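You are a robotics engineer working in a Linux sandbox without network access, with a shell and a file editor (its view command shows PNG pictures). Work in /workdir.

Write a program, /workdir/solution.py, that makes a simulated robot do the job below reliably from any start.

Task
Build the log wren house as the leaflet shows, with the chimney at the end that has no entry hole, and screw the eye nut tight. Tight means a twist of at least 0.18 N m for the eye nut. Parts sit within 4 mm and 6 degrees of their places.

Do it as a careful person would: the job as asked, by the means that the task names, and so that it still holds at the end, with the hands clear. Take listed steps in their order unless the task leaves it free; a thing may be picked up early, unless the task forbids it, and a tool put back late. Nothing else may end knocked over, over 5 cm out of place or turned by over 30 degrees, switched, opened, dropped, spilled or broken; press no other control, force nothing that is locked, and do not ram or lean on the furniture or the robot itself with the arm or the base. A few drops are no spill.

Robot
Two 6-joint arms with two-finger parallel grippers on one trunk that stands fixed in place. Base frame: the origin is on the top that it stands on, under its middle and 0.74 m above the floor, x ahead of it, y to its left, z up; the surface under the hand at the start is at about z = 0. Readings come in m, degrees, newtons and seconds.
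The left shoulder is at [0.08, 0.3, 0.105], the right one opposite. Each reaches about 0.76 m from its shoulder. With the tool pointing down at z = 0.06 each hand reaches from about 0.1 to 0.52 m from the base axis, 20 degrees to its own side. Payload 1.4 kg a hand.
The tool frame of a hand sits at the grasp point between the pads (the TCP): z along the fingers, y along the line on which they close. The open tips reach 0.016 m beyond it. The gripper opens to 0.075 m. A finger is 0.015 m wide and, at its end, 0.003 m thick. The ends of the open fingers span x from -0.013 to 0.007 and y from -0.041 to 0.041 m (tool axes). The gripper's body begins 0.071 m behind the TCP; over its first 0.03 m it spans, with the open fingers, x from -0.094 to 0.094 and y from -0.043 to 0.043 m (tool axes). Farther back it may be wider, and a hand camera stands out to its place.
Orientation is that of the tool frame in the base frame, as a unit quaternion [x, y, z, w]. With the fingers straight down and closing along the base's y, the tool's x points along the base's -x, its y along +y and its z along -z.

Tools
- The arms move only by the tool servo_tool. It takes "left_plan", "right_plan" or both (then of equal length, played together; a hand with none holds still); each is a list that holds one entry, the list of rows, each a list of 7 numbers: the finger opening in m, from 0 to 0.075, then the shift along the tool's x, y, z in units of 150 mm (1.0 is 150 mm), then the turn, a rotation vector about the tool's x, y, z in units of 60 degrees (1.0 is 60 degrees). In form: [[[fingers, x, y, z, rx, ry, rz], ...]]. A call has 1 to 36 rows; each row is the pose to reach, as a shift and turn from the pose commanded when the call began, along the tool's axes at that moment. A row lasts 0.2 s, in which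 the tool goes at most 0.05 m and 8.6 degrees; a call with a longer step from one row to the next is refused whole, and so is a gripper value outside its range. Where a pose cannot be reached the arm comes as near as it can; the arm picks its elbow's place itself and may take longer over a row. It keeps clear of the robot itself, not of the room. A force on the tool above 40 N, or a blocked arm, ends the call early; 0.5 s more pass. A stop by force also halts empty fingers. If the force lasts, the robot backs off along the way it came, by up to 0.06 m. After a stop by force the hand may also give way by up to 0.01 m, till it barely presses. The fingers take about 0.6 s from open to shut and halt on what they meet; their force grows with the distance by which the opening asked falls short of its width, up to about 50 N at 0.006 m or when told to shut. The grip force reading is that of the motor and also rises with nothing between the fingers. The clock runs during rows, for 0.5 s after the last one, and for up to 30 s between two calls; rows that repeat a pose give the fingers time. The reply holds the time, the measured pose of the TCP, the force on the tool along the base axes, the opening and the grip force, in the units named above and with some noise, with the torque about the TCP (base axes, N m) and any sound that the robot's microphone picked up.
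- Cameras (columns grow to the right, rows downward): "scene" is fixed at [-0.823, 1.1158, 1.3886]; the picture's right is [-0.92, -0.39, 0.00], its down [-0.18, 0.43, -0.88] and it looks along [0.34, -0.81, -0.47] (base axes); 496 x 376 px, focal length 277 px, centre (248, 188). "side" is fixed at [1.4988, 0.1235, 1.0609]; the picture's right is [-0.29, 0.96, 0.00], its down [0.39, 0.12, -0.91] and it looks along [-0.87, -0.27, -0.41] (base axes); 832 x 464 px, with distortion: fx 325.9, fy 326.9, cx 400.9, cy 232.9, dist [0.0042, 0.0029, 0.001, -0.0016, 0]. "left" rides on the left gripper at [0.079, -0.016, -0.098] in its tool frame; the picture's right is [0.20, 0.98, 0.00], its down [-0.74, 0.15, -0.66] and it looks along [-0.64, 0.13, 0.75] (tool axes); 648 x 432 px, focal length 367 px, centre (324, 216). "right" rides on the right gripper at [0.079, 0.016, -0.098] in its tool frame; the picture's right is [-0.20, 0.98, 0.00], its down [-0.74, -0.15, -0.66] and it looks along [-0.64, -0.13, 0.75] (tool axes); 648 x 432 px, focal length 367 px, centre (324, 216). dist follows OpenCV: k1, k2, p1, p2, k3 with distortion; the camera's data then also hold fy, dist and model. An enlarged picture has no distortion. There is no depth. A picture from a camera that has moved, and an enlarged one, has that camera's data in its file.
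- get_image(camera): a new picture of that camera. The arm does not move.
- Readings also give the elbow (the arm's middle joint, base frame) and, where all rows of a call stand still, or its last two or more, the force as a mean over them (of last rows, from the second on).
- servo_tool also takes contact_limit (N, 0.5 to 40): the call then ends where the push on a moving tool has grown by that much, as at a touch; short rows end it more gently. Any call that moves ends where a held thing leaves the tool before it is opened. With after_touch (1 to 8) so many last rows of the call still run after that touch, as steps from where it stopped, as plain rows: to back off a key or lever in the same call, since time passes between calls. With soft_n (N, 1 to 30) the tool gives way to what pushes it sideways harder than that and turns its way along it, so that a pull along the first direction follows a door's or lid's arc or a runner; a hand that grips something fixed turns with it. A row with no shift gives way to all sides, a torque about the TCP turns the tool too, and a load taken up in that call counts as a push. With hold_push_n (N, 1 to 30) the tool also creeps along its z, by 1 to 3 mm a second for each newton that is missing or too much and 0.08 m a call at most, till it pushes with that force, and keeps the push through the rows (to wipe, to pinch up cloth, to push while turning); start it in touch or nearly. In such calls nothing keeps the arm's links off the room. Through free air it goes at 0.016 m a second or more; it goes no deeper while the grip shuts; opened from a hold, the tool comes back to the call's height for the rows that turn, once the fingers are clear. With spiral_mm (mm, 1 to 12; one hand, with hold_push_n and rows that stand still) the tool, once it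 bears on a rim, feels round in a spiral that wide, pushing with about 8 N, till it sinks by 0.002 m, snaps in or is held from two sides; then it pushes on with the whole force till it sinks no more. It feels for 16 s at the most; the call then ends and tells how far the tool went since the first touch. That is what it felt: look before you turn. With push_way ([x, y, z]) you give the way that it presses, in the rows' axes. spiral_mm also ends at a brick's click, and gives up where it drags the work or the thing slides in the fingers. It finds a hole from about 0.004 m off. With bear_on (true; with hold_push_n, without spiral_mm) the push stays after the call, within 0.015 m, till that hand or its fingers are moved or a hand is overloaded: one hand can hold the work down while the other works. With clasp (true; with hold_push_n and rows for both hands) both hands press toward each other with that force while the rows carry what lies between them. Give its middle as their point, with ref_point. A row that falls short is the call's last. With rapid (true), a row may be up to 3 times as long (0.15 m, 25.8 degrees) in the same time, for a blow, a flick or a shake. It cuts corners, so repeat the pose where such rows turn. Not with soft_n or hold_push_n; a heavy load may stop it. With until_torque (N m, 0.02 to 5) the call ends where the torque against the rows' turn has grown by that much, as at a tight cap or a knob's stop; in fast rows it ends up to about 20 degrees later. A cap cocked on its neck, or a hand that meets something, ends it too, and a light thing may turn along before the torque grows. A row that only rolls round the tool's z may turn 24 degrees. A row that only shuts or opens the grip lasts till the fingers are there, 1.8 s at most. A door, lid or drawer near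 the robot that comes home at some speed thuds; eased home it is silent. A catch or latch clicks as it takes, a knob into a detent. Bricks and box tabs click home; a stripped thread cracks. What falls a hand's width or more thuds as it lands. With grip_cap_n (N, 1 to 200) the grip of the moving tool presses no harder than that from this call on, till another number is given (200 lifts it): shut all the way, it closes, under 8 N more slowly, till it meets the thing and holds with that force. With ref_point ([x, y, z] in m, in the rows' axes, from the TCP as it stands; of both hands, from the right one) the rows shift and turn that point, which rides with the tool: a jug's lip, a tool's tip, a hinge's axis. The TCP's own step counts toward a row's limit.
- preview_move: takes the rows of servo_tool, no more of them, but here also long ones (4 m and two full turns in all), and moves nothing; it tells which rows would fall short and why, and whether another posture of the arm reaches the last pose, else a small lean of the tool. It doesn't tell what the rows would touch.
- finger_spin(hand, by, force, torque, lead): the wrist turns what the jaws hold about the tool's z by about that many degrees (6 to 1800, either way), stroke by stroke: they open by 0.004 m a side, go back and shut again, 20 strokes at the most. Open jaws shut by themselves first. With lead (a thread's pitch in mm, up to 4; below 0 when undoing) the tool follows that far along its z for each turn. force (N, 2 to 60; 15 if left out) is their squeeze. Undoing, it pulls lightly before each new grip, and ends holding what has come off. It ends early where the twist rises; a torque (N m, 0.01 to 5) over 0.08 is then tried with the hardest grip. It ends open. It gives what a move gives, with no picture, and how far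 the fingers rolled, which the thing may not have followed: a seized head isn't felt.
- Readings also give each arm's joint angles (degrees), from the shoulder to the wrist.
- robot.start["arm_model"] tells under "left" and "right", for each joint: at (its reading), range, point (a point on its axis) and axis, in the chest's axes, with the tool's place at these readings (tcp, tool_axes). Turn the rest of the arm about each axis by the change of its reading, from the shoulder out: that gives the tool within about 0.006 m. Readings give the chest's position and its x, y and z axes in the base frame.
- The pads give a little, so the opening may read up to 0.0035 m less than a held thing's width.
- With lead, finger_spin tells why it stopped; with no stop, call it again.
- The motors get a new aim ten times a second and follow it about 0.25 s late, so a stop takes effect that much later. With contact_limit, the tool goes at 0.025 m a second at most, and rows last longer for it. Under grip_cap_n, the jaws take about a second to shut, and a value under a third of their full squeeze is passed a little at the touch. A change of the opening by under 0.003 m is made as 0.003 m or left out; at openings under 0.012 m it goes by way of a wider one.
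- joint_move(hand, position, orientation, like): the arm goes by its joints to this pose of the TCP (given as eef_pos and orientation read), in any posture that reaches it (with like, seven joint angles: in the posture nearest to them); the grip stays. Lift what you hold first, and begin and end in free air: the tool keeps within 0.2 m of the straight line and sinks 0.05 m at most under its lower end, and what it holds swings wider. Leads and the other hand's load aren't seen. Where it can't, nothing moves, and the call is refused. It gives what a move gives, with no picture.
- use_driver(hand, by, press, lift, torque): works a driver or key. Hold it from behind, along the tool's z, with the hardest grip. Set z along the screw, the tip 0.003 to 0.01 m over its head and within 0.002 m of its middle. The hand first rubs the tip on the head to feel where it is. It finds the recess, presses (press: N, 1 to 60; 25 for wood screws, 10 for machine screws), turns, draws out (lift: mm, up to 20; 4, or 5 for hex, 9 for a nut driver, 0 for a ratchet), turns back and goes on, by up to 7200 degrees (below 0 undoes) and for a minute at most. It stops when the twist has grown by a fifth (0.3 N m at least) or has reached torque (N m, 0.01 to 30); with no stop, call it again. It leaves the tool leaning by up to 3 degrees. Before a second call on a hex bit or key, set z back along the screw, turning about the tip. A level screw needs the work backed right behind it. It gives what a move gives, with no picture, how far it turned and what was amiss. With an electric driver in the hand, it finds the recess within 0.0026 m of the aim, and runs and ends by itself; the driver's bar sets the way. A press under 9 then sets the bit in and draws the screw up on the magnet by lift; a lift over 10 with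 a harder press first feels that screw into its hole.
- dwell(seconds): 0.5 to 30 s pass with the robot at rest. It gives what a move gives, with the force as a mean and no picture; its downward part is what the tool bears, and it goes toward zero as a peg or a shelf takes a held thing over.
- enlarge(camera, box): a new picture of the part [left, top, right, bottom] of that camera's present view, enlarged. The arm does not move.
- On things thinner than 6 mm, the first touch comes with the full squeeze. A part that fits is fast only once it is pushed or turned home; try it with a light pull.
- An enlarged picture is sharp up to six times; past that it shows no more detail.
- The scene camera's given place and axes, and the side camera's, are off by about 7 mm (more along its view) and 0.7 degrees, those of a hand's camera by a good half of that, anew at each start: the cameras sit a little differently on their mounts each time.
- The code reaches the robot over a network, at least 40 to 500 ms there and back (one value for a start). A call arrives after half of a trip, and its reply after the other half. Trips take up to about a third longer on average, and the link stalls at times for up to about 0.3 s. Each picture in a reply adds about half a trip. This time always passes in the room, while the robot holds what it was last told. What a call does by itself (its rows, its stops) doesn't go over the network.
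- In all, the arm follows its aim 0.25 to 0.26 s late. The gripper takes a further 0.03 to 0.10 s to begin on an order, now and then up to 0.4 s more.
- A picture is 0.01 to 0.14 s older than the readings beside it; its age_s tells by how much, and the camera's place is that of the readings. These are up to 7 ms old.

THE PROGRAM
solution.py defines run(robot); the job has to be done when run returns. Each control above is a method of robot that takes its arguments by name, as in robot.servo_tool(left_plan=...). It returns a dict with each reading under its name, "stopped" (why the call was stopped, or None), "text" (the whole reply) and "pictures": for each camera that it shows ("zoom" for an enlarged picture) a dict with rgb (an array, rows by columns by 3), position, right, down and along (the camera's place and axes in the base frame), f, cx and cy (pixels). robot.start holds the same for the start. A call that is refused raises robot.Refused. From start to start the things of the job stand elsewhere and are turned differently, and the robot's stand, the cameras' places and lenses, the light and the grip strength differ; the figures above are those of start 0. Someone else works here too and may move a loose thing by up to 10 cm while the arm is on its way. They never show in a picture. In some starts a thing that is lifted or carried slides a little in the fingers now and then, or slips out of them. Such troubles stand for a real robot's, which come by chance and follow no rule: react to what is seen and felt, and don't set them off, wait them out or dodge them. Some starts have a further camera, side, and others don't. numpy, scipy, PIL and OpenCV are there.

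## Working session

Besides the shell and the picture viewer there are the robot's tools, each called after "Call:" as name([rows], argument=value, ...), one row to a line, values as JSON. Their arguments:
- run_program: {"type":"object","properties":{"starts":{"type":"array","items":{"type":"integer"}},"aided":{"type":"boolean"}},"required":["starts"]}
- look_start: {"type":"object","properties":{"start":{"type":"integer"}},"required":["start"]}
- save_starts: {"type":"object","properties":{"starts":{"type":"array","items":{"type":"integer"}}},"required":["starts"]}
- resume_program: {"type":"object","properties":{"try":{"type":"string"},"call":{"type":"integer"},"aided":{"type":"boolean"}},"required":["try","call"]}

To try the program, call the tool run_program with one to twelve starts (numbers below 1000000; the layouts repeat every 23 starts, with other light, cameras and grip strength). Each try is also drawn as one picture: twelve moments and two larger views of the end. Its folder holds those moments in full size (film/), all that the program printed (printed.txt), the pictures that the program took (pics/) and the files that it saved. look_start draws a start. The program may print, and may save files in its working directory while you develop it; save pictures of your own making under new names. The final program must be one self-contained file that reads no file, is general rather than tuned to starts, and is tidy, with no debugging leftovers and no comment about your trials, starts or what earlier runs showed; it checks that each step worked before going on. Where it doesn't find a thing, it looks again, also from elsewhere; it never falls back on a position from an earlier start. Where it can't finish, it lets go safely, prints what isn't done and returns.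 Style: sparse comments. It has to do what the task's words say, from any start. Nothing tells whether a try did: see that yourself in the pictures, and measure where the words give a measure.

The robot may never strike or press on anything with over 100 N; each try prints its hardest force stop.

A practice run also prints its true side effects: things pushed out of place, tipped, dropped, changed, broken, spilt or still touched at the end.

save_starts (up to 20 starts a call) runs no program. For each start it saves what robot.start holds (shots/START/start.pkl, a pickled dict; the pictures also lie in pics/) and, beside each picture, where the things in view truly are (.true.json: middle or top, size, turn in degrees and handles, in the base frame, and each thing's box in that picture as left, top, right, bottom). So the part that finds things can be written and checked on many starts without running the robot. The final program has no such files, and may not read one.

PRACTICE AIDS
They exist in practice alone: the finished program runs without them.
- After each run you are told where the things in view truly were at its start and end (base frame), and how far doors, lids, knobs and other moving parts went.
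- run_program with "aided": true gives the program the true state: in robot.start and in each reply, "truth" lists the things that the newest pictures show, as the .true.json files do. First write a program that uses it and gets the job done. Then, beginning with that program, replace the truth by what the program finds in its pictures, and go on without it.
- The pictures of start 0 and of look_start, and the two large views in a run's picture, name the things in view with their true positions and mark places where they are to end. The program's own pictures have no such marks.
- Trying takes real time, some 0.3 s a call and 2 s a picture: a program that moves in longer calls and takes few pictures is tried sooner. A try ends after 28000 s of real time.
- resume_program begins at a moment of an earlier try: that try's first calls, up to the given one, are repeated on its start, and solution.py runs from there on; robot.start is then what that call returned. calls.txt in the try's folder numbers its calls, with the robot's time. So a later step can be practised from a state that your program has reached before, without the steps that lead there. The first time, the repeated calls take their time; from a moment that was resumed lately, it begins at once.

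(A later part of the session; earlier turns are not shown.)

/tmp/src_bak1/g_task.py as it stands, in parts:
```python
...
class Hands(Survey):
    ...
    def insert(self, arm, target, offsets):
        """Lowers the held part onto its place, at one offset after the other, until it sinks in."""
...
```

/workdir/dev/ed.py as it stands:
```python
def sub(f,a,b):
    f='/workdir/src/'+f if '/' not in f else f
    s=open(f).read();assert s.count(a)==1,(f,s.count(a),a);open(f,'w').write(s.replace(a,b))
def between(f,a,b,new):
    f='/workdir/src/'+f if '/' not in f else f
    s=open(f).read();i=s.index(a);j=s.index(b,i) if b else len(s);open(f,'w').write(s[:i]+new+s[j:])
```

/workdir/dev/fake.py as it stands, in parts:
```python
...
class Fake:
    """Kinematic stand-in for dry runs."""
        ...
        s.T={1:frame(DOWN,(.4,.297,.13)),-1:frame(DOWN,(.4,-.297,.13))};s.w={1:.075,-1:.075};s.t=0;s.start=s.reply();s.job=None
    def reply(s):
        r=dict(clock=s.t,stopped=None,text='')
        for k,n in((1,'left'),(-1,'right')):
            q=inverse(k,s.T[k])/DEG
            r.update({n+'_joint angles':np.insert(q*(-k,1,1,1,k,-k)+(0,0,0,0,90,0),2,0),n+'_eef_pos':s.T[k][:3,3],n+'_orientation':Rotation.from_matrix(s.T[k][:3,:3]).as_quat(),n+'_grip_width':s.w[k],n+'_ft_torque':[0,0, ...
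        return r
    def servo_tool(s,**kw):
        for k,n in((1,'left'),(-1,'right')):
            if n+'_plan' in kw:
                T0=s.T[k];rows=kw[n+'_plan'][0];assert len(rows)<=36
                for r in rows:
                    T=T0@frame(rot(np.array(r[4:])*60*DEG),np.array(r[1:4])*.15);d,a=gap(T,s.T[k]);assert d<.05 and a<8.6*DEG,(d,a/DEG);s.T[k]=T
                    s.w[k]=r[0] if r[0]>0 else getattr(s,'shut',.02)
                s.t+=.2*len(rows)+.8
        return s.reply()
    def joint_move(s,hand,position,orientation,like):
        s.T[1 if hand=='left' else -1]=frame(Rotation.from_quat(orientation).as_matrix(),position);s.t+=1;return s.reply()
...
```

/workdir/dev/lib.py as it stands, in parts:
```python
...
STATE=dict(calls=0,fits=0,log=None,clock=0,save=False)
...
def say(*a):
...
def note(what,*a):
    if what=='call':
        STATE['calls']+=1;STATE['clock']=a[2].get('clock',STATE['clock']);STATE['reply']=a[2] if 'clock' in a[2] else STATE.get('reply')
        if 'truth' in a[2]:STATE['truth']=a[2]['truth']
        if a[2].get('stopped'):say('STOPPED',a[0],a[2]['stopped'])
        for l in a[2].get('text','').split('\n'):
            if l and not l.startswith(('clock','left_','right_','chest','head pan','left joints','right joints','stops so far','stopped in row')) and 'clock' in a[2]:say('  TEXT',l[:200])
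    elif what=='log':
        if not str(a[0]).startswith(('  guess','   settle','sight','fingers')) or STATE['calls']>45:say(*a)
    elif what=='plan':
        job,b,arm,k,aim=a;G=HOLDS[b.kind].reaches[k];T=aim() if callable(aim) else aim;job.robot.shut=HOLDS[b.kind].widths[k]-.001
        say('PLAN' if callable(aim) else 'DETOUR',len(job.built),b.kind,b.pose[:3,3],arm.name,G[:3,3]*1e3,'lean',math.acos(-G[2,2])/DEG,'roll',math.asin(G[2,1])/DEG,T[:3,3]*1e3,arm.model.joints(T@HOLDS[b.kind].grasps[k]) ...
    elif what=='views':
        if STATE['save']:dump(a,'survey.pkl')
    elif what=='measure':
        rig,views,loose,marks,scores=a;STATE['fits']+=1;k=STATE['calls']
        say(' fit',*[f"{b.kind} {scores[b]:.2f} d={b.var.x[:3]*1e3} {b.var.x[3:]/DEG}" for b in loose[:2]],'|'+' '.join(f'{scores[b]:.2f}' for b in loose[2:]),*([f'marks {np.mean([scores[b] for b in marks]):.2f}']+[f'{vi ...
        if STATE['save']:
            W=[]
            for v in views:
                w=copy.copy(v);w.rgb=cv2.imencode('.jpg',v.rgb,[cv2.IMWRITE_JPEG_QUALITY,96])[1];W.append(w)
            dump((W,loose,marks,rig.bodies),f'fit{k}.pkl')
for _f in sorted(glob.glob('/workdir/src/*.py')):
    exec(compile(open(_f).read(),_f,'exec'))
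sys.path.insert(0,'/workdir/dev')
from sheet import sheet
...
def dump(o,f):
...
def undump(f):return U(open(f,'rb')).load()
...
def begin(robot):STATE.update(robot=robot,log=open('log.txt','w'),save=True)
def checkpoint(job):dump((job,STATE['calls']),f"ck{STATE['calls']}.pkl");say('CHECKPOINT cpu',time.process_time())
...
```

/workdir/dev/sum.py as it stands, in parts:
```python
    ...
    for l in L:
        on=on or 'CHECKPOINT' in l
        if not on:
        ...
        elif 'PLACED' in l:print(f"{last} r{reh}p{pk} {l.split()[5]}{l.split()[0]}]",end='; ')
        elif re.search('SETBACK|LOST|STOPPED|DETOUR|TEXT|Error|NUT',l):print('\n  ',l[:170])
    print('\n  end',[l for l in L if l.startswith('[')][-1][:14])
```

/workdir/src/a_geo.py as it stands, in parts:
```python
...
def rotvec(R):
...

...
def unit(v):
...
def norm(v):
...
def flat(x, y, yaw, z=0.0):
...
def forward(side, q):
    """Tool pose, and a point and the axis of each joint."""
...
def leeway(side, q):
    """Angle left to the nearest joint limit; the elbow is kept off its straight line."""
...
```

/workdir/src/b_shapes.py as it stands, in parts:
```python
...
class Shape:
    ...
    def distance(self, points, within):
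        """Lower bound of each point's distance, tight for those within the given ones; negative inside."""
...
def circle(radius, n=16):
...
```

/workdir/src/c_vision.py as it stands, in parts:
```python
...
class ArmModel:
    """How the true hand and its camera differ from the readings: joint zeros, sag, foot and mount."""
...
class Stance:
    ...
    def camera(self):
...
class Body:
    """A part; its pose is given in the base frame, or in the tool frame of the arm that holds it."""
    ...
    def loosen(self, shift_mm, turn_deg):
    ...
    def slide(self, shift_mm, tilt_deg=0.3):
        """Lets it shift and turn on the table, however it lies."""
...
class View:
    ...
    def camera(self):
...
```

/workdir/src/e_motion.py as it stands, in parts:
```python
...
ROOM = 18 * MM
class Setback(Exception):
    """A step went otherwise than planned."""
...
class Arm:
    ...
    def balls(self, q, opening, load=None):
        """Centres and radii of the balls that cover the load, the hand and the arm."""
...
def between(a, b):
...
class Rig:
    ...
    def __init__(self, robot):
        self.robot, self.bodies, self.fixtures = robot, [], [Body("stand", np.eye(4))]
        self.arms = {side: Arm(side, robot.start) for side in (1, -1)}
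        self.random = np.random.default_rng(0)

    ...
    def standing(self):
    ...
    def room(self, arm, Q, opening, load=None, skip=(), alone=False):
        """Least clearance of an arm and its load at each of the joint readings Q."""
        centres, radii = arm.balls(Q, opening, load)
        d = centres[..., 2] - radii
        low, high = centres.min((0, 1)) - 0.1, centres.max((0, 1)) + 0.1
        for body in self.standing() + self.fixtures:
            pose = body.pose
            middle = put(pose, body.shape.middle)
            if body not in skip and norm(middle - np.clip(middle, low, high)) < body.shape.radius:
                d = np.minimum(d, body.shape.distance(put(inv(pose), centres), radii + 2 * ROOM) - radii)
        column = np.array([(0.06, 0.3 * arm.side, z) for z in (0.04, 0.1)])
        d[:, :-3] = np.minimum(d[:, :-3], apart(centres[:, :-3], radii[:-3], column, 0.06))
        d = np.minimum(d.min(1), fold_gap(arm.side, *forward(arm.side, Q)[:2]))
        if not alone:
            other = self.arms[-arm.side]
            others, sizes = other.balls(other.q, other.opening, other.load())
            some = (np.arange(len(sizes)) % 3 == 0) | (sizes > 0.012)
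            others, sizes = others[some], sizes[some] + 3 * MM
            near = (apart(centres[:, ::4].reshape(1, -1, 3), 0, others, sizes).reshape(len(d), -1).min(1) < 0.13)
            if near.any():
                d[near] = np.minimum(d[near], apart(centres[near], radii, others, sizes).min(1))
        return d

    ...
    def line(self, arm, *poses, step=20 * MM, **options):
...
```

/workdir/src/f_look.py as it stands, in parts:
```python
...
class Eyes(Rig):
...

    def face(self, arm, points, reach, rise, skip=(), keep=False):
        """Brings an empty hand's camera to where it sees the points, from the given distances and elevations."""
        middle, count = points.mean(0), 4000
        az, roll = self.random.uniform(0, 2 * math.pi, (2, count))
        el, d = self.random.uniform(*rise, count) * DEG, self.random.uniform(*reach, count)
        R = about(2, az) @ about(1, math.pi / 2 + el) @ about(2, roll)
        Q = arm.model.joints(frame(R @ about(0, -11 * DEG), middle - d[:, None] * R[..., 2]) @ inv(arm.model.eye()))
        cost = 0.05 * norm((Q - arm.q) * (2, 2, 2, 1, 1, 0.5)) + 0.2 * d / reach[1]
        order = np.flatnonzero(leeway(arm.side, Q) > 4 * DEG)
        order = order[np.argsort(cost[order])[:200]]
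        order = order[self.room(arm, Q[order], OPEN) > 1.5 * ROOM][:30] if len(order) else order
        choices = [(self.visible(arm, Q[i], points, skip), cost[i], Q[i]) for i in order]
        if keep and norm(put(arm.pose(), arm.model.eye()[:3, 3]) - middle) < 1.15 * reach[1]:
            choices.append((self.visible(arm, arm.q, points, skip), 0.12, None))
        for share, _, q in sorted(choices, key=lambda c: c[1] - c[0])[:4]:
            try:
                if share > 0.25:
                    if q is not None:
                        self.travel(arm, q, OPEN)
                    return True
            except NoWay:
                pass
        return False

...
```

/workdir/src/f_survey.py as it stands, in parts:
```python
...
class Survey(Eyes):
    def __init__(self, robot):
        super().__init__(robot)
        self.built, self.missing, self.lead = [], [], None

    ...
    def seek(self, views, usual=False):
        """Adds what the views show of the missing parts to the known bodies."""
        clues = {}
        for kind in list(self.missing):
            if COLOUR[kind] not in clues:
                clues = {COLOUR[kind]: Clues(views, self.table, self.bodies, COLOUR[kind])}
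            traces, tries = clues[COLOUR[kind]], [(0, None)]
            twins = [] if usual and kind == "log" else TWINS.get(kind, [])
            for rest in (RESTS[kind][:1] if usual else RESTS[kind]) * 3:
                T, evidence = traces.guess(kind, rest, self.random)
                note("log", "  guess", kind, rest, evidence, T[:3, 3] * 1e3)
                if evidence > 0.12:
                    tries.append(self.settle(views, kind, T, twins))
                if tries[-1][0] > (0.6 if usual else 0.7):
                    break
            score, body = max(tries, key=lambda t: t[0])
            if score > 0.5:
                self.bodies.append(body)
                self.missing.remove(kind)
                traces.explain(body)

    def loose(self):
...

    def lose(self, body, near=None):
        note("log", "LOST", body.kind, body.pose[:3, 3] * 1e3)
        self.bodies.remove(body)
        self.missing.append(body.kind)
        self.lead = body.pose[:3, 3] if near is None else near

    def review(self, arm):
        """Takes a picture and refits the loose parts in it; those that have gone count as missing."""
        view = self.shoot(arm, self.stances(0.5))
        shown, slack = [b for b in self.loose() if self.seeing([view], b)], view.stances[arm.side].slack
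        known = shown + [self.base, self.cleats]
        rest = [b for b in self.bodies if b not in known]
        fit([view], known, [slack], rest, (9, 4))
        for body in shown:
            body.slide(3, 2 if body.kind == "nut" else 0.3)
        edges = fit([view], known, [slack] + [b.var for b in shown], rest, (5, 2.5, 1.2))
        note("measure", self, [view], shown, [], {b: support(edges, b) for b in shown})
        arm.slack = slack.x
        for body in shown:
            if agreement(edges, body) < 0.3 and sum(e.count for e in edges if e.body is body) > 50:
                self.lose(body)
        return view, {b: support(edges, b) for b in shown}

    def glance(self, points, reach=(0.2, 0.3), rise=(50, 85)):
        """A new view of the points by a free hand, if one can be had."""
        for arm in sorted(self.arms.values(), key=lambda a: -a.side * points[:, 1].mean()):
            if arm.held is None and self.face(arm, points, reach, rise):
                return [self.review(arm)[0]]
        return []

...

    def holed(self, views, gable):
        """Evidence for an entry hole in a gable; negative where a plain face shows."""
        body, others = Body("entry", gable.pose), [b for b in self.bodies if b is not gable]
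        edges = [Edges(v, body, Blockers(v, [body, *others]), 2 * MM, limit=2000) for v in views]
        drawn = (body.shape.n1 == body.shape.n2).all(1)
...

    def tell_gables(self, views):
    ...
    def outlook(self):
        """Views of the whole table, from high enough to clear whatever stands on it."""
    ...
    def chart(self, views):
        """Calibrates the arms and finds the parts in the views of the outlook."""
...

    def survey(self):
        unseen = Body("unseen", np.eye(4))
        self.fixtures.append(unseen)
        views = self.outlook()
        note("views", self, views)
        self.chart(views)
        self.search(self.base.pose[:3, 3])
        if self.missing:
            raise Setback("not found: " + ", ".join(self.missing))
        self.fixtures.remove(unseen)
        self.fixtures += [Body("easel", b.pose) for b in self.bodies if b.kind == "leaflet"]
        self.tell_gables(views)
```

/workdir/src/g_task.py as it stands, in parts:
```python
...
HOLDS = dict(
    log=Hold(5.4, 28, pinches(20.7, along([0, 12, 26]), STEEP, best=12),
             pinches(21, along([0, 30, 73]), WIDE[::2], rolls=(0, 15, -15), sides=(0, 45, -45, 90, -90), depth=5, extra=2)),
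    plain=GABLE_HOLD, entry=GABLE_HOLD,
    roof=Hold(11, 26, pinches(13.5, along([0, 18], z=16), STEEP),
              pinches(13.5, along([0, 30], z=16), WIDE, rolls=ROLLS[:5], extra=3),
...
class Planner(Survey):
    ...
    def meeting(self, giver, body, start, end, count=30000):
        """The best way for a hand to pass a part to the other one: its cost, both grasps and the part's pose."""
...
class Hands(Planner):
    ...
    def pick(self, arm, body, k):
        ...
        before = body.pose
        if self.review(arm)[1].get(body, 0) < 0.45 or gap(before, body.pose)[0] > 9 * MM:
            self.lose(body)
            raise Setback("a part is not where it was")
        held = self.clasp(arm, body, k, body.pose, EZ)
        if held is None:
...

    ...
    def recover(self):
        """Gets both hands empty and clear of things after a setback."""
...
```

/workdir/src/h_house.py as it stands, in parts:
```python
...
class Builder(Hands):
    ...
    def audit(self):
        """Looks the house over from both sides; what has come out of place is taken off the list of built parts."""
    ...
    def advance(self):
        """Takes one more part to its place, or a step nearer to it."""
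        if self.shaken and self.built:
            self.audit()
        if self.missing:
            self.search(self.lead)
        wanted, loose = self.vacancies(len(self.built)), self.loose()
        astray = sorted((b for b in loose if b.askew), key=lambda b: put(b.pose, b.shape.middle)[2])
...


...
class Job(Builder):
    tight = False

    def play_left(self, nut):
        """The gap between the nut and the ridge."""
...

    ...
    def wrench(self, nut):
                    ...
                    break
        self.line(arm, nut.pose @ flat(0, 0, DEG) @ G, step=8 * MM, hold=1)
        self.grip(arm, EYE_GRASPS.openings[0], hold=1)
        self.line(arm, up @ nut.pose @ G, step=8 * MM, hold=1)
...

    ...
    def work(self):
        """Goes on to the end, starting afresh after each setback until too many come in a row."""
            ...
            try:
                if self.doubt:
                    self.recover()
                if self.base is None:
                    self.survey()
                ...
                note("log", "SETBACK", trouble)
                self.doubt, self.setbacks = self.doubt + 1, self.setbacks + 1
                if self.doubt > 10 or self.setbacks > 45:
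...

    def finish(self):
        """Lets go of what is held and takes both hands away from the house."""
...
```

```bash
cd /workdir; python - <<'E'
import sys;sys.path.insert(0,'/workdir/dev')
from ed import *
between('e_motion.py','''        centres, radii = arm.balls(Q, opening, load)
        d = centres''','''        column = ''','''        centres, radii = arm.balls(Q, opening, load)
        low, high, wary = centres.min((0, 1)) - 0.1, centres.max((0, 1)) + 0.1, 0 if self.lead is None else 55 * MM

        def nearest(d, bodies, margin):
            for body in bodies:
                pose = body.pose
                middle = put(pose, body.shape.middle)
                if body not in skip and norm(middle - np.clip(middle, low, high)) < body.shape.radius:
                    d = np.minimum(d, body.shape.distance(put(inv(pose), centres), radii + margin) - radii)
            return d

        d = nearest(centres[..., 2] - radii, [b for b in self.standing() if b.kind != "leaflet"], 2 * ROOM + wary)
        # While a part is astray, it may lie on the table or on any other.
        d = nearest(np.clip(d / 4, d - wary, d), self.fixtures, 2 * ROOM)
''')
sub('e_motion.py','self.random = np.random.default_rng(0)','self.random, self.lead = np.random.default_rng(0), None')
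sub('f_look.py','''skip=(), keep=False):
        """Brings an empty hand's camera to where it sees the points, from the given distances and elevations."""''','''skip=(), keep=False, unlike=()):
        """Brings an empty hand's camera to where it sees the points, from the given distances and elevations."""''')
sub('f_look.py','''        order = np.flatnonzero(leeway(arm.side, Q) > 4 * DEG)
''','''        for view in unlike:
            cost += 0.8 * np.exp(-(norm(unit(middle - view.camera()[0][:3, 3]) - R[..., 2]) / 0.45) ** 2)
        order = np.flatnonzero(leeway(arm.side, Q) > 4 * DEG)
''')
sub('f_survey.py','self.built, self.missing, self.lead = [], [], None','self.built, self.missing, self.ready, self.shaken = [], [], False, False')
between('f_survey.py','    def lose(self','    def review','''    def lose(self, body):
        """Counts a part as missing; if it was over the house, that may have been hit."""
        if body in self.bodies:
            note("log", "LOST", body.kind, body.pose[:3, 3] * 1e3)
            self.bodies.remove(body)
            self.missing.append(body.kind)
            self.lead = put(body.pose, body.shape.middle)
            self.shaken |= bool(self.built) and self.lead[2] > 0.03 and norm((self.lead - self.base.pose[:3, 3])[:2]) < 0.2

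''')
sub('f_survey.py','''        for body in shown:
            body.slide(3, 2 if body.kind == "nut" else 0.3)
''','''        for body in shown:
            if body.askew:
                body.loosen(2, 2)
            else:
                body.slide(3, 2 if body.kind == "nut" else 0.3)
''')
between('f_survey.py','    def glance(','    def holed','''    def glance(self, points, reach=(0.2, 0.3), rise=(50, 85), unlike=()):
        """A new view of the points by a free hand, if one can be had."""
        last = unlike[-1].side if unlike else 0
        for arm in sorted(self.arms.values(), key=lambda a: a.side * (0.1 * last - points[:, 1].mean())):
            if arm.held is None and any(self.face(arm, points, np.add(reach, more), rise, unlike=unlike) for more in (0, 0.1)):
                return [self.review(arm)[0]]
        return []

    def search(self):
        """Looks over the table, outward from where a part was last seen, until no part is missing."""
        near = self.lead = (self.base.pose[:3, 3] if self.lead is None else self.lead) * (1, 1, 0)
        spots = np.array(list(itertools.product((0.1, 0.25, 0.42, 0.58), (-0.36, -0.2, 0, 0.2, 0.36), [0.0])))
        patch, views = np.insert(np.r_[circle(0.05, 6), circle(0.1, 12)], 2, 0.02, axis=1), []
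        for k, spot in enumerate([near] * 4 + list(spots[np.argsort(norm(spots - near))])):
            if not self.missing:
                break
            views += self.glance(spot + patch + EZ * self.height_at(spot), rise=(45, 85), unlike=views[-3:])
            if k and views:
                note("search", self, views[-4:])
                self.seek(views[-4:])
        self.lead = None

    def height_at(self, spot):
        """How high the house stands near a spot."""
        return max([0.0] + [b.pose[2, 3] for b in self.built if norm((b.pose[:3, 3] - spot)[:2]) < 0.1])

''')
between('f_survey.py','    def survey(self',None,'''    def survey(self):
        self.bodies, self.fixtures[1:], self.lead = [], [Body("unseen", np.eye(4))], None
        for arm in self.arms.values():
            arm.model = ArmModel(arm.side)
        views = self.outlook()
        note("views", self, views)
        self.chart(views)
        self.search()
        if self.missing:
            raise Setback("not found: " + ", ".join(self.missing))
        self.fixtures[1:] = [Body("easel", b.pose) for b in self.bodies if b.kind == "leaflet"]
        self.tell_gables(views)
        self.ready = True
''')
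sub('h_house.py','if self.base is None:','if not self.ready:')
sub('h_house.py','    tight = False\n\n    def play_left','    tight, setbacks = False, 0\n\n    def play_left')
sub('h_house.py','''        if self.missing:
            self.search(self.lead)
''','''        if self.missing and (self.lead is not None or self.doubt):
            self.search()
''')
sub('h_house.py','''        if self.shaken and self.built:
            self.audit()
''','''        if self.shaken and self.built:
            return self.audit()
''')
sub('h_house.py','''                if self.doubt:
                    self.recover()
''','''                if self.upset:
                    self.recover()
                    self.upset = False
''')
sub('h_house.py','self.doubt, self.setbacks = self.doubt + 1, self.setbacks + 1','self.upset, self.doubt, self.setbacks = True, self.doubt + 1, self.setbacks + 1')
sub('h_house.py','tight, setbacks = False, 0','tight, upset, setbacks = False, False, 0')
sub('g_task.py','''            self.lose(body)
            raise Setback("a part is not where it was")''','''            self.lose(body)
        if self.lead is not None:
            raise Setback("a part is not where it was")''')
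f='/workdir/dev/lib.py'
sub(f,"for _f in sorted(glob.glob('/workdir/src/*.py')):","for _f in sorted(glob.glob(os.environ.get('SRC','/workdir/src')+'/*.py')):")
sub(f,"job,b,arm,k,aim=a;","job,b,arm,k,aim,meeting=a;")
sub(f,"say('PLAN' if callable(aim) else 'DETOUR',","""if meeting:say('RELAY',b.kind,arm.name,meeting[1][:3,3]*1e3,rotvec(meeting[1])/DEG,meeting[0],HOLDS[b.kind].grasps[meeting[0]][:3,3]*1e3)
        say('PLAN' if callable(aim) else 'DETOUR',""")
sub(f,"    elif what=='views':","""    elif what=='checkpoint':
        if STATE['save']:checkpoint(a[0])
    elif what=='search':
        if STATE['save']:dump((a[0],pack(a[1]),STATE.get('truth')),f"search{STATE['calls']}.pkl")
    elif what=='views':""")
sub(f,"""            W=[]
            for v in views:
                w=copy.copy(v);w.rgb=cv2.imencode('.jpg',v.rgb,[cv2.IMWRITE_JPEG_QUALITY,96])[1];W.append(w)
            dump((W,loose,marks,rig.bodies),f'fit{k}.pkl')""","""            dump((pack(views),loose,marks,rig.bodies),f'fit{k}.pkl')
def pack(views):
    W=[]
    for v in views:
        w=copy.copy(v);w.rgb=cv2.imencode('.jpg',v.rgb,[cv2.IMWRITE_JPEG_QUALITY,96])[1];W.append(w)
    return W
def unpack(W):
    for w in W:w.rgb=cv2.imdecode(w.rgb,1)
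    return W""")
f='/workdir/dev/fake.py'
sub(f,"n+'_ft_torque':[0,0,0]","n+'_ft_torque':[0,0,s.twist()],n+'_grip_force':s.squeeze()")
sub(f,"    def reply(s):","""    def twist(s):return 0
    def squeeze(s):return 0
    def reply(s):""")
sub(f,"getattr(s,'shut',.02)","s.closing(k)")
sub(f,"    def joint_move","    def closing(s,k):return getattr(s,'shut',.02)\n    def joint_move")
E
cat > dev/mech.py <<'E'
from lib import *
from fake import Fake
def fakeify(job,F):
    job.robot=F
    for a in job.arms.values():F.T[a.side]=forward(a.side,a.aim)[0];F.w[a.side]=a.width
    job.measure=lambda v,l,*a,**k:{b:1 for b in l};job.review=lambda v:(None,{b:1 for b in job.bodies});job.sits=lambda b,T,t,*a:gap(T,t)[0]<.012 and gap(T,t)[1]<.2
    job.regard=lambda a:0
    clasp=job.clasp
    def c(arm,body,k,*a):F.shut=HOLDS[body.kind].widths[k]-.001;return clasp(arm,body,k,*a)
    job.clasp=c
    def sight(arm,nut,sure=True):F.shut=.0053;F.sq=job.play_left(nut)<.0006
    job.sight_nut=sight;F.sq=0;F.squeeze=lambda:9*F.sq;F.twist=lambda:.5*(F.sq and min(F.w.values())<.006 and np.random.random()<.3)
    return job
def dry(s):
    job=Job(Fake());j,V=undump(f'/tmp/boot{s}.pkl')
    for k in job.arms:job.arms[k].model=j.arms[k].model
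    job.bodies,job.base,job.cleats,job.table=j.bodies,j.base,j.cleats,j.table
    for b in job.bodies:b.askew=False
    job.fixtures+=[Body("easel", b.pose) for b in job.bodies if b.kind == "leaflet"];job.tell_gables(V);job.ready=True
    return fakeify(job,job.robot)
if __name__=='__main__':
    for s in sys.argv[1:]:
        job=dry(s);job.work();job.finish();say('cpu',time.process_time())
E
cat > dev/mk.py <<'E'
"""mk.py NAME [body]: dev solution.py on a snapshot of src."""
import sys,shutil
name=sys.argv[1];shutil.rmtree(f'/workdir/snap/{name}',ignore_errors=True);shutil.copytree('/workdir/src',f'/workdir/snap/{name}')
body=sys.argv[2] if len(sys.argv)>2 else 'lib.run(robot)'
open('/workdir/solution.py','w').write(f'''import sys,os;sys.path.insert(0,'/workdir/dev');os.environ['SRC']='/workdir/snap/{name}'
import lib
from lib import *
def run(robot):
    begin(robot)
    try:
        {body}
    except Exception: say(traceback.format_exc())
''')
E
ls /tmp/boot*; timeout 550 python dev/mech.py 2 2>&1 | grep -vE "rehearse|peck|misfit|down|grip|PLACED" | cut -c1-200 | tail -50
```

```text
/tmp/boot0.pkl
/tmp/boot10.pkl
/tmp/boot13.pkl
/tmp/boot2.pkl
/tmp/boot4.pkl
/tmp/boot7.pkl
[540 980s] NUT fork 108.00 0.00 [0. 0. 0.]
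[545 995s] NUT fork 10.50 0.00 [0. 0. 0.]
[546 999s] NUT fork 108.00 0.00 [0. 0. 0.]
[551 1015s] NUT fork 10.50 0.00 [0. 0. 0.]
[552 1019s] NUT fork 108.00 0.00 [0. 0. 0.]
[557 1034s] NUT fork 10.50 0.00 [0. 0. 0.]
[558 1039s] NUT fork 108.00 0.00 [0. 0. 0.]
[563 1054s] NUT fork 10.50 0.00 [0. 0. 0.]
[564 1058s] NUT fork 108.00 0.00 [0. 0. 0.]
[569 1073s] NUT fork 10.50 0.00 [0. 0. 0.]
[570 1078s] NUT fork 108.00 0.00 [0. 0. 0.]
[575 1093s] NUT fork 10.50 0.00 [0. 0. 0.]
[576 1097s] NUT fork 108.00 0.00 [0. 0. 0.]
[581 1113s] NUT fork 10.50 0.00 [0. 0. 0.]
[582 1117s] NUT fork 108.00 0.00 [0. 0. 0.]
[587 1132s] NUT fork 10.50 0.00 [0. 0. 0.]
[588 1137s] NUT fork 108.00 0.00 [0. 0. 0.]
[593 1152s] NUT fork 10.50 9.00 [0. 0. 0.]
[601 1164s] NUT idle right 9 [0. 0. 0.]
[604 1169s] NUT turn -10.00 -10.01 [0. 0. 0.] 5.30
[605 1171s] NUT turn -20.00 -20.00 [0. 0. 0.] 5.30
[606 1172s] NUT turn -30.00 -29.98 [0. 0. 0.] 5.30
[607 1174s] NUT turn -40.00 -39.94 [0. 0. 0.] 5.30
[608 1176s] NUT turn -50.00 -49.88 [0. 0. 0.] 5.30
[609 1177s] NUT turn -60.00 -59.78 [0.  0.  0.5] 5.30
[610 1178s] NUT dwell [0. 0. 0.]
[611 1179s] NUT turn -70.00 -69.63 [0.  0.  0.5] 5.30
[612 1180s] NUT dwell [0. 0. 0.]
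[621 1198s] NUT idle left 11 [0. 0. 0.]
[624 1203s] NUT turn -10.00 -10.02 [0. 0. 0.] 5.30
[625 1205s] NUT turn -20.00 -20.03 [0. 0. 0.] 5.30
[626 1207s] NUT turn -30.00 -30.04 [0.  0.  0.5] 5.30
[627 1207s] NUT dwell [0. 0. 0.]
[628 1209s] NUT turn -40.00 -40.02 [0.  0.  0.5] 5.30
[629 1209s] NUT dwell [0. 0. 0.]
[630 1211s] NUT turn -50.00 -50.01 [0.  0.  0.5] 5.30
[631 1211s] NUT dwell [0. 0. 0.]
[632 1213s] NUT turn -60.00 -59.99 [0. 0. 0.] 5.30
[633 1215s] NUT turn -70.00 -69.96 [0. 0. 0.] 5.30
[634 1216s] NUT turn -80.00 -79.92 [0. 0. 0.] 5.30
[635 1218s] NUT turn -90.00 -89.87 [0. 0. 0.] 5.30
[643 1237s] NUT idle right 11 [0. 0. 0.]
[646 1242s] NUT turn -10.00 -10.02 [0. 0. 0.] 5.30
[647 1243s] NUT turn -20.00 -20.03 [0. 0. 0.] 5.30
[648 1245s] NUT turn -30.00 -30.03 [0.  0.  0.5] 5.30
[649 1245s] NUT dwell [0. 0. 0.]
[650 1247s] NUT turn -40.00 -40.02 [0. 0. 0.] 5.30
[651 1248s] NUT turn -50.00 -50.00 [0.  0.  0.5] 5.30
[652 1249s] NUT dwell [0.  0.  0.5]
[664 1267s] cpu 51.47
```

```bash
cd /workdir; python - <<'E'
import sys;sys.path.insert(0,'/workdir/dev')
from ed import *
sub('h_house.py','''        if self.shaken and self.built:
            return self.audit()
        if self.missing and (self.lead is not None or self.doubt):
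            self.search()
''','''        if self.missing and (self.lead is not None or self.doubt):
            self.search()
        if self.shaken and self.built:
            return self.audit()
''')
sub('h_house.py','''        self.line(arm, nut.pose @ flat(0, 0, DEG) @ G, step=8 * MM, hold=1)
''','')
sub('/workdir/dev/sum.py',"""        on=on or 'CHECKPOINT' in l""","""        on=on or 'CHECKPOINT' in l or len(sys.argv)>2""")
sub('/workdir/dev/sum.py',"""elif re.search('SETBACK|LOST|STOPPED|DETOUR|TEXT|Error|NUT',l):print('\\n  ',l[:170])""","""elif re.search('SETBACK|LOST|STOPPED|DETOUR|RELAY|FOUND|TEXT|Error|NUT dwell',l):print('\\n  ',re.sub(' +',' ',l)[:130],end='')""")
sub('/workdir/dev/lib.py',"'stops so far','stopped in row'","'stops so far','stopped in row'")
sub('f_survey.py','''                self.missing.remove(kind)
''','''                self.missing.remove(kind)
                note("log", "FOUND" if self.ready else "  guess", kind, score, body.pose[:3, 3] * 1e3, rotvec(body.pose) / DEG)
''')
E
for s in 0 7; do timeout 280 python dev/mech.py $s 2>&1 | grep -E "DETOUR|RELAY|SETB|Error|cpu|Trace|File" | cut -c1-200 | tail -20 & done; wait; python dev/mk.py a33; du -sh runs; df -h /workdir | tail -1
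```

```text
[135 208s] DETOUR 6 nut [0.21 0.03 0.01] right [0.   9.69 7.15] lean 69.00 roll 0.00 [187.41 244.91  12.5 ] [76.93 43.71 70.35 29.95  3.32 -2.89]
[593 1115s] cpu 40.03
[267 435s] DETOUR 11 log [0.56 0.18 0.01] left [22.67  0.    6.24] lean 20.00 roll 0.00 [243.04 181.99  10.55] [-39.45  15.74 118.93  62.75   5.41  12.55]
[404 658s] DETOUR 16 ridge [ 0.62 -0.37 -0.  ] right [ 3.94 -0.   17.87] lean 42.00 roll 0.00 [174.29 153.48   0.  ] [ 77.34  21.23 111.12   6.16  -6.31  10.11]
[418 693s] SETBACK no clear way
[643 1215s] cpu 63.50
1.7G	runs
/dev/vda        252G  3.4G   78G   5% /
```

Call:
run_program(starts=[24,26,28,29,31,32])

```text
start 24: the program ran to its end; ended at 651 s after 388 calls; force stops 0; side effects: none; picture: runs/033_start24/film.png
truly, at the start (base frame, m): notched log middle [0.155, 0.242, 0.011], turned -105.0 degrees; notched log middle [0.271, 0.212, 0.011], turned -100.0 degrees; notched log middle [0.322, 0.227, 0.011], turned -90.0 degrees; notched log middle [0.376, 0.213, 0.011], turned -86.0 degrees; notched log middle [0.149, -0.119, 0.011], turned 66.0 degrees; notched log middle [0.43, 0.221, 0.011], turned -91.0 degrees; notched log middle [0.485, 0.241, 0.011], turned -101.0 degrees; notched log middle [0.267, -0.157, 0.011], turned -107.0 degrees; notched log middle [0.479, -0.209, 0.011], turned -82.0 degrees; notched log middle [0.329, -0.159, 0.011], turned -91.0 degrees; notched log middle [0.377, -0.158, 0.011], turned -84.0 degrees; notched log middle [0.429, -0.195, 0.011], turned -89.0 degrees; entry gable middle [0.568, 0.364, 0.035], turned -78.0 degrees; plain gable middle [0.472, 0.022, 0.035], turned -76.0 degrees; roof board middle [0.299, 0.388, 0.011], turned -95.0 degrees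; roof board middle [0.224, -0.323, 0.011], turned 87.0 degrees
truly, at the end (base frame, m): notched log middle [0.155, 0.242, 0.011], turned -105.0 degrees; notched log middle [0.388, 0.027, 0.05], turned -90.0 degrees; notched log middle [0.389, 0.026, 0.027], turned -90.0 degrees; notched log middle [0.334, 0.081, 0.039], turned 1.0 degrees; notched log middle [0.334, -0.03, 0.039], turned 0.0 degrees; notched log middle [0.333, 0.081, 0.062], turned 0.0 degrees; notched log middle [0.278, 0.026, 0.073], turned -90.0 degrees; notched log middle [0.279, 0.025, 0.027], turned -90.0 degrees; notched log middle [0.333, -0.03, 0.085], turned 179.0 degrees; notched log middle [0.279, 0.025, 0.05], turned -90.0 degrees; notched log middle [0.333, -0.029, 0.062], turned -180.0 degrees; notched log middle [0.387, 0.025, 0.073], turned -90.0 degrees; entry gable middle [0.568, 0.364, 0.035], turned -78.0 degrees; plain gable middle [0.472, 0.022, 0.035], turned -76.0 degrees; roof board middle [0.299, 0.388, 0.011], turned -95.0 degrees; roof board middle [0.224, -0.323, 0.011], turned 87.0 degrees
Stopped: the arm fell short
While clearing the hands: the arm fell short
Not done: the walls, the gables, the roof boards, the ridge, the chimney, the eye nut, tightening the eye nut

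start 26: the program ran to its end; ended at 1000 s after 540 calls; force stops 0; side effects: none; picture: runs/033_start26/film.png
truly, at the start (base frame, m): notched log middle [0.19, 0.244, 0.011], turned -98.0 degrees; notched log middle [0.28, 0.257, 0.011], turned -89.0 degrees; notched log middle [0.323, 0.258, 0.011], turned -87.0 degrees; notched log middle [0.384, 0.268, 0.011], turned -87.0 degrees; notched log middle [0.159, -0.117, 0.011], turned -9.0 degrees; notched log middle [0.545, 0.198, 0.011], turned -91.0 degrees; notched log middle [0.479, 0.307, 0.011], turned -100.0 degrees; notched log middle [0.28, -0.109, 0.011], turned -99.0 degrees; notched log middle [0.481, -0.158, 0.011], turned -98.0 degrees; notched log middle [0.33, -0.119, 0.011], turned -91.0 degrees; notched log middle [0.388, -0.11, 0.011], turned -89.0 degrees; notched log middle [0.43, -0.123, 0.011], turned -90.0 degrees; entry gable middle [0.491, 0.45, 0.035], turned 13.0 degrees; plain gable middle [0.457, 0.085, 0.035], turned 83.0 degrees; roof board middle [0.271, 0.43, 0.011], turned -94.0 degrees; roof board middle [0.319, -0.28, 0.011], turned -93.0 degrees
truly, at the end (base frame, m): notched log middle [0.279, 0.076, 0.027], turned -90.0 degrees; notched log middle [0.389, 0.076, 0.027], turned 90.0 degrees; notched log middle [0.334, 0.131, 0.039], turned 0.0 degrees; notched log middle [0.279, 0.076, 0.05], turned -90.0 degrees; notched log middle [0.336, 0.13, 0.084], turned 180.0 degrees; notched log middle [0.335, 0.131, 0.062], turned 180.0 degrees; notched log middle [0.388, 0.077, 0.05], turned 90.0 degrees; notched log middle [0.334, 0.022, 0.039], turned -180.0 degrees; notched log middle [0.334, 0.02, 0.084], turned 180.0 degrees; notched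 log middle [0.333, 0.021, 0.062], turned 180.0 degrees; notched log middle [0.28, 0.076, 0.073], turned -91.0 degrees; notched log middle [0.389, 0.075, 0.073], turned -91.0 degrees; entry gable middle [0.28, 0.076, 0.119], turned -90.0 degrees; plain gable middle [0.391, 0.075, 0.119], turned 89.0 degrees; roof board middle [0.336, 0.131, 0.128], turned -91.0 degrees; roof board middle [0.336, 0.02, 0.128], turned -91.0 degrees
Stopped: no grasp takes the chimney to its place
Not done: the chimney, the eye nut, tightening the eye nut

start 28: the program ran to its end; ended at 1084 s after 529 calls; force stops 0; side effects: none; picture: runs/033_start28/film.png
truly, at the start (base frame, m): notched log middle [0.124, 0.108, 0.011], turned 11.0 degrees; notched log middle [0.253, 0.114, 0.011], turned -83.0 degrees; notched log middle [0.32, 0.123, 0.011], turned -90.0 degrees; notched log middle [0.372, 0.111, 0.011], turned -96.0 degrees; notched log middle [0.194, -0.229, 0.011], turned 80.0 degrees; notched log middle [0.43, 0.121, 0.011], turned -91.0 degrees; notched log middle [0.471, 0.112, 0.011], turned -90.0 degrees; notched log middle [0.262, -0.295, 0.011], turned -97.0 degrees; notched log middle [0.476, -0.27, 0.011], turned -97.0 degrees; notched log middle [0.322, -0.257, 0.011], turned -98.0 degrees; notched log middle [0.388, -0.292, 0.011], turned -91.0 degrees; notched log middle [0.43, -0.273, 0.011], turned -90.0 degrees; entry gable middle [0.607, 0.232, 0.035], turned -50.0 degrees; plain gable middle [0.5, -0.089, 0.035], turned 98.0 degrees; roof board middle [0.298, 0.285, 0.011], turned -86.0 degrees; roof board middle [0.318, -0.447, 0.011], turned -89.0 degrees
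truly, at the end (base frame, m): notched log middle [0.28, -0.075, 0.027], turned 90.0 degrees; notched log middle [0.335, -0.021, 0.062], turned 1.0 degrees; notched log middle [0.391, -0.075, 0.073], turned -89.0 degrees; notched log middle [0.281, -0.077, 0.073], turned -89.0 degrees; notched log middle [0.39, -0.075, 0.027], turned 90.0 degrees; notched log middle [0.336, -0.131, 0.084], turned 1.0 degrees; notched log middle [0.335, -0.021, 0.084], turned 1.0 degrees; notched log middle [0.334, -0.13, 0.039], turned 0.0 degrees; notched log middle [0.336, -0.13, 0.062], turned 1.0 degrees; notched log middle [0.335, -0.02, 0.039], turned -180.0 degrees; notched log middle [0.28, -0.076, 0.05], turned -90.0 degrees; notched log middle [0.39, -0.075, 0.05], turned -90.0 degrees; entry gable middle [0.28, -0.076, 0.119], turned -90.0 degrees; plain gable middle [0.39, -0.075, 0.119], turned 91.0 degrees; roof board middle [0.335, -0.02, 0.128], turned -89.0 degrees; roof board middle [0.335, -0.131, 0.128], turned -89.0 degrees
Stopped: no grasp takes the nut to its place
Not done: the eye nut, tightening the eye nut

start 29: the program ran to its end; ended at 1272 s after 743 calls; force stops 0; side effects: none; picture: runs/033_start29/film.png
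truly, at the start (base frame, m): notched log middle [0.114, 0.121, 0.011], turned 178.0 degrees; notched log middle [0.261, 0.168, 0.011], turned -70.0 degrees; notched log middle [0.33, 0.158, 0.011], turned -89.0 degrees; notched log middle [0.384, 0.169, 0.011], turned -89.0 degrees; notched log middle [0.135, -0.198, 0.011], turned -94.0 degrees; notched log middle [0.433, 0.159, 0.011], turned -87.0 degrees; notched log middle [0.487, 0.15, 0.011], turned -88.0 degrees; notched log middle [0.213, -0.204, 0.011], turned -92.0 degrees; notched log middle [0.582, -0.264, 0.011], turned 144.0 degrees; notched log middle [0.329, -0.207, 0.011], turned -88.0 degrees; notched log middle [0.378, -0.219, 0.011], turned -84.0 degrees; notched log middle [0.478, -0.226, 0.011], turned -86.0 degrees; entry gable middle [0.53, 0.056, 0.035], turned 88.0 degrees; plain gable middle [0.481, -0.026, 0.035], turned -86.0 degrees; roof board middle [0.386, 0.323, 0.011], turned -89.0 degrees; roof board middle [0.317, -0.378, 0.011], turned -91.0 degrees
truly, at the end (base frame, m): notched log middle [0.28, -0.022, 0.027], turned 88.0 degrees; notched log middle [0.336, 0.03, 0.039], turned -2.0 degrees; notched log middle [0.279, -0.022, 0.05], turned -92.0 degrees; notched log middle [0.335, 0.03, 0.062], turned -3.0 degrees; notched log middle [0.389, -0.028, 0.073], turned -92.0 degrees; notched log middle [0.279, -0.023, 0.073], turned -92.0 degrees; notched log middle [0.335, 0.03, 0.084], turned 178.0 degrees; notched log middle [0.389, -0.026, 0.027], turned -92.0 degrees; notched log middle [0.332, -0.08, 0.039], turned 177.0 degrees; notched log middle [0.389, -0.027, 0.05], turned -92.0 degrees; notched log middle [0.332, -0.08, 0.062], turned 178.0 degrees; entry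 gable middle [0.279, -0.022, 0.119], turned 88.0 degrees; plain gable middle [0.389, -0.026, 0.119], turned -92.0 degrees; roof board middle [0.335, 0.032, 0.128], turned -92.0 degrees; roof board middle [0.332, -0.08, 0.128], turned -92.0 degrees; ridge cap middle [0.334, -0.024, 0.165], turned -92.0 degrees
The house is built and the eye nut is tight.

start 31: the program ran to its end; ended at 1364 s after 727 calls; force stops 0; side effects: none; picture: runs/033_start31/film.png
truly, at the start (base frame, m): notched log middle [0.199, 0.213, 0.011], turned 117.0 degrees; notched log middle [0.283, 0.223, 0.011], turned -87.0 degrees; notched log middle [0.34, 0.213, 0.011], turned -87.0 degrees; notched log middle [0.385, 0.236, 0.011], turned -90.0 degrees; notched log middle [0.179, -0.159, 0.011], turned 128.0 degrees; notched log middle [0.432, 0.238, 0.011], turned -89.0 degrees; notched log middle [0.528, 0.197, 0.011], turned -91.0 degrees; notched log middle [0.28, -0.171, 0.011], turned -82.0 degrees; notched log middle [0.497, -0.205, 0.011], turned -113.0 degrees; notched log middle [0.33, -0.169, 0.011], turned -91.0 degrees; notched log middle [0.382, -0.168, 0.011], turned -84.0 degrees; notched log middle [0.43, -0.173, 0.011], turned -90.0 degrees; entry gable middle [0.586, 0.368, 0.035], turned 98.0 degrees; plain gable middle [0.515, 0.031, 0.035], turned -48.0 degrees; roof board middle [0.275, 0.387, 0.011], turned -90.0 degrees; roof board middle [0.295, -0.321, 0.011], turned -90.0 degrees
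truly, at the end (base frame, m): notched log middle [0.389, 0.024, 0.05], turned 88.0 degrees; notched log middle [0.335, 0.08, 0.062], turned -2.0 degrees; notched log middle [0.389, 0.023, 0.027], turned -92.0 degrees; notched log middle [0.279, 0.026, 0.073], turned -92.0 degrees; notched log middle [0.388, 0.023, 0.073], turned 89.0 degrees; notched log middle [0.336, 0.08, 0.039], turned -2.0 degrees; notched log middle [0.334, 0.079, 0.084], turned 179.0 degrees; notched log middle [0.332, -0.03, 0.062], turned 178.0 degrees; notched log middle [0.332, -0.03, 0.084], turned 179.0 degrees; notched log middle [0.28, 0.026, 0.027], turned -92.0 degrees; notched log middle [0.279, 0.027, 0.05], turned -92.0 degrees; notched log middle [0.333, -0.03, 0.039], turned 178.0 degrees; entry gable middle [0.278, 0.026, 0.119], turned 89.0 degrees; plain gable middle [0.388, 0.025, 0.119], turned -90.0 degrees; roof board middle [0.334, 0.081, 0.128], turned -90.0 degrees; roof board middle [0.334, -0.03, 0.128], turned -91.0 degrees
The house is built and the eye nut is tight.

start 32: the program ran to its end; ended at 1639 s after 798 calls; force stops 0; side effects: none; picture: runs/033_start32/film.png
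truly, at the start (base frame, m): notched log middle [0.214, 0.169, 0.011], turned -90.0 degrees; notched log middle [0.28, 0.171, 0.011], turned -90.0 degrees; notched log middle [0.328, 0.161, 0.011], turned -93.0 degrees; notched log middle [0.38, 0.169, 0.011], turned -90.0 degrees; notched log middle [0.152, -0.129, 0.011], turned -150.0 degrees; notched log middle [0.427, 0.172, 0.011], turned -87.0 degrees; notched log middle [0.547, 0.104, 0.011], turned -90.0 degrees; notched log middle [0.283, -0.217, 0.011], turned -87.0 degrees; notched log middle [0.48, -0.245, 0.011], turned -90.0 degrees; notched log middle [0.33, -0.219, 0.011], turned -91.0 degrees; notched log middle [0.38, -0.22, 0.011], turned -89.0 degrees; notched log middle [0.432, -0.212, 0.011], turned -94.0 degrees; entry gable middle [0.575, 0.301, 0.035], turned -171.0 degrees; plain gable middle [0.479, -0.018, 0.035], turned -104.0 degrees; roof board middle [0.319, 0.326, 0.011], turned -91.0 degrees; roof board middle [0.352, -0.379, 0.011], turned -86.0 degrees
truly, at the end (base frame, m): notched log middle [0.337, 0.03, 0.039], turned -2.0 degrees; notched log middle [0.28, -0.023, 0.05], turned -92.0 degrees; notched log middle [0.282, -0.024, 0.073], turned -92.0 degrees; notched log middle [0.338, 0.03, 0.062], turned -2.0 degrees; notched log middle [0.28, -0.024, 0.027], turned -92.0 degrees; notched log middle [0.338, 0.03, 0.084], turned -2.0 degrees; notched log middle [0.335, -0.08, 0.085], turned -2.0 degrees; notched log middle [0.389, -0.026, 0.027], turned -92.0 degrees; notched log middle [0.392, -0.027, 0.073], turned -92.0 degrees; notched log middle [0.391, -0.027, 0.05], turned -92.0 degrees; notched log middle [0.333, -0.08, 0.039], turned 178.0 degrees; notched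 log middle [0.334, -0.08, 0.062], turned 178.0 degrees; entry gable middle [0.281, -0.022, 0.119], turned 88.0 degrees; plain gable middle [0.391, -0.026, 0.119], turned -92.0 degrees; roof board middle [0.338, 0.032, 0.128], turned -92.0 degrees; roof board middle [0.334, -0.079, 0.128], turned -92.0 degrees
The house is built and the eye nut is tight.
```

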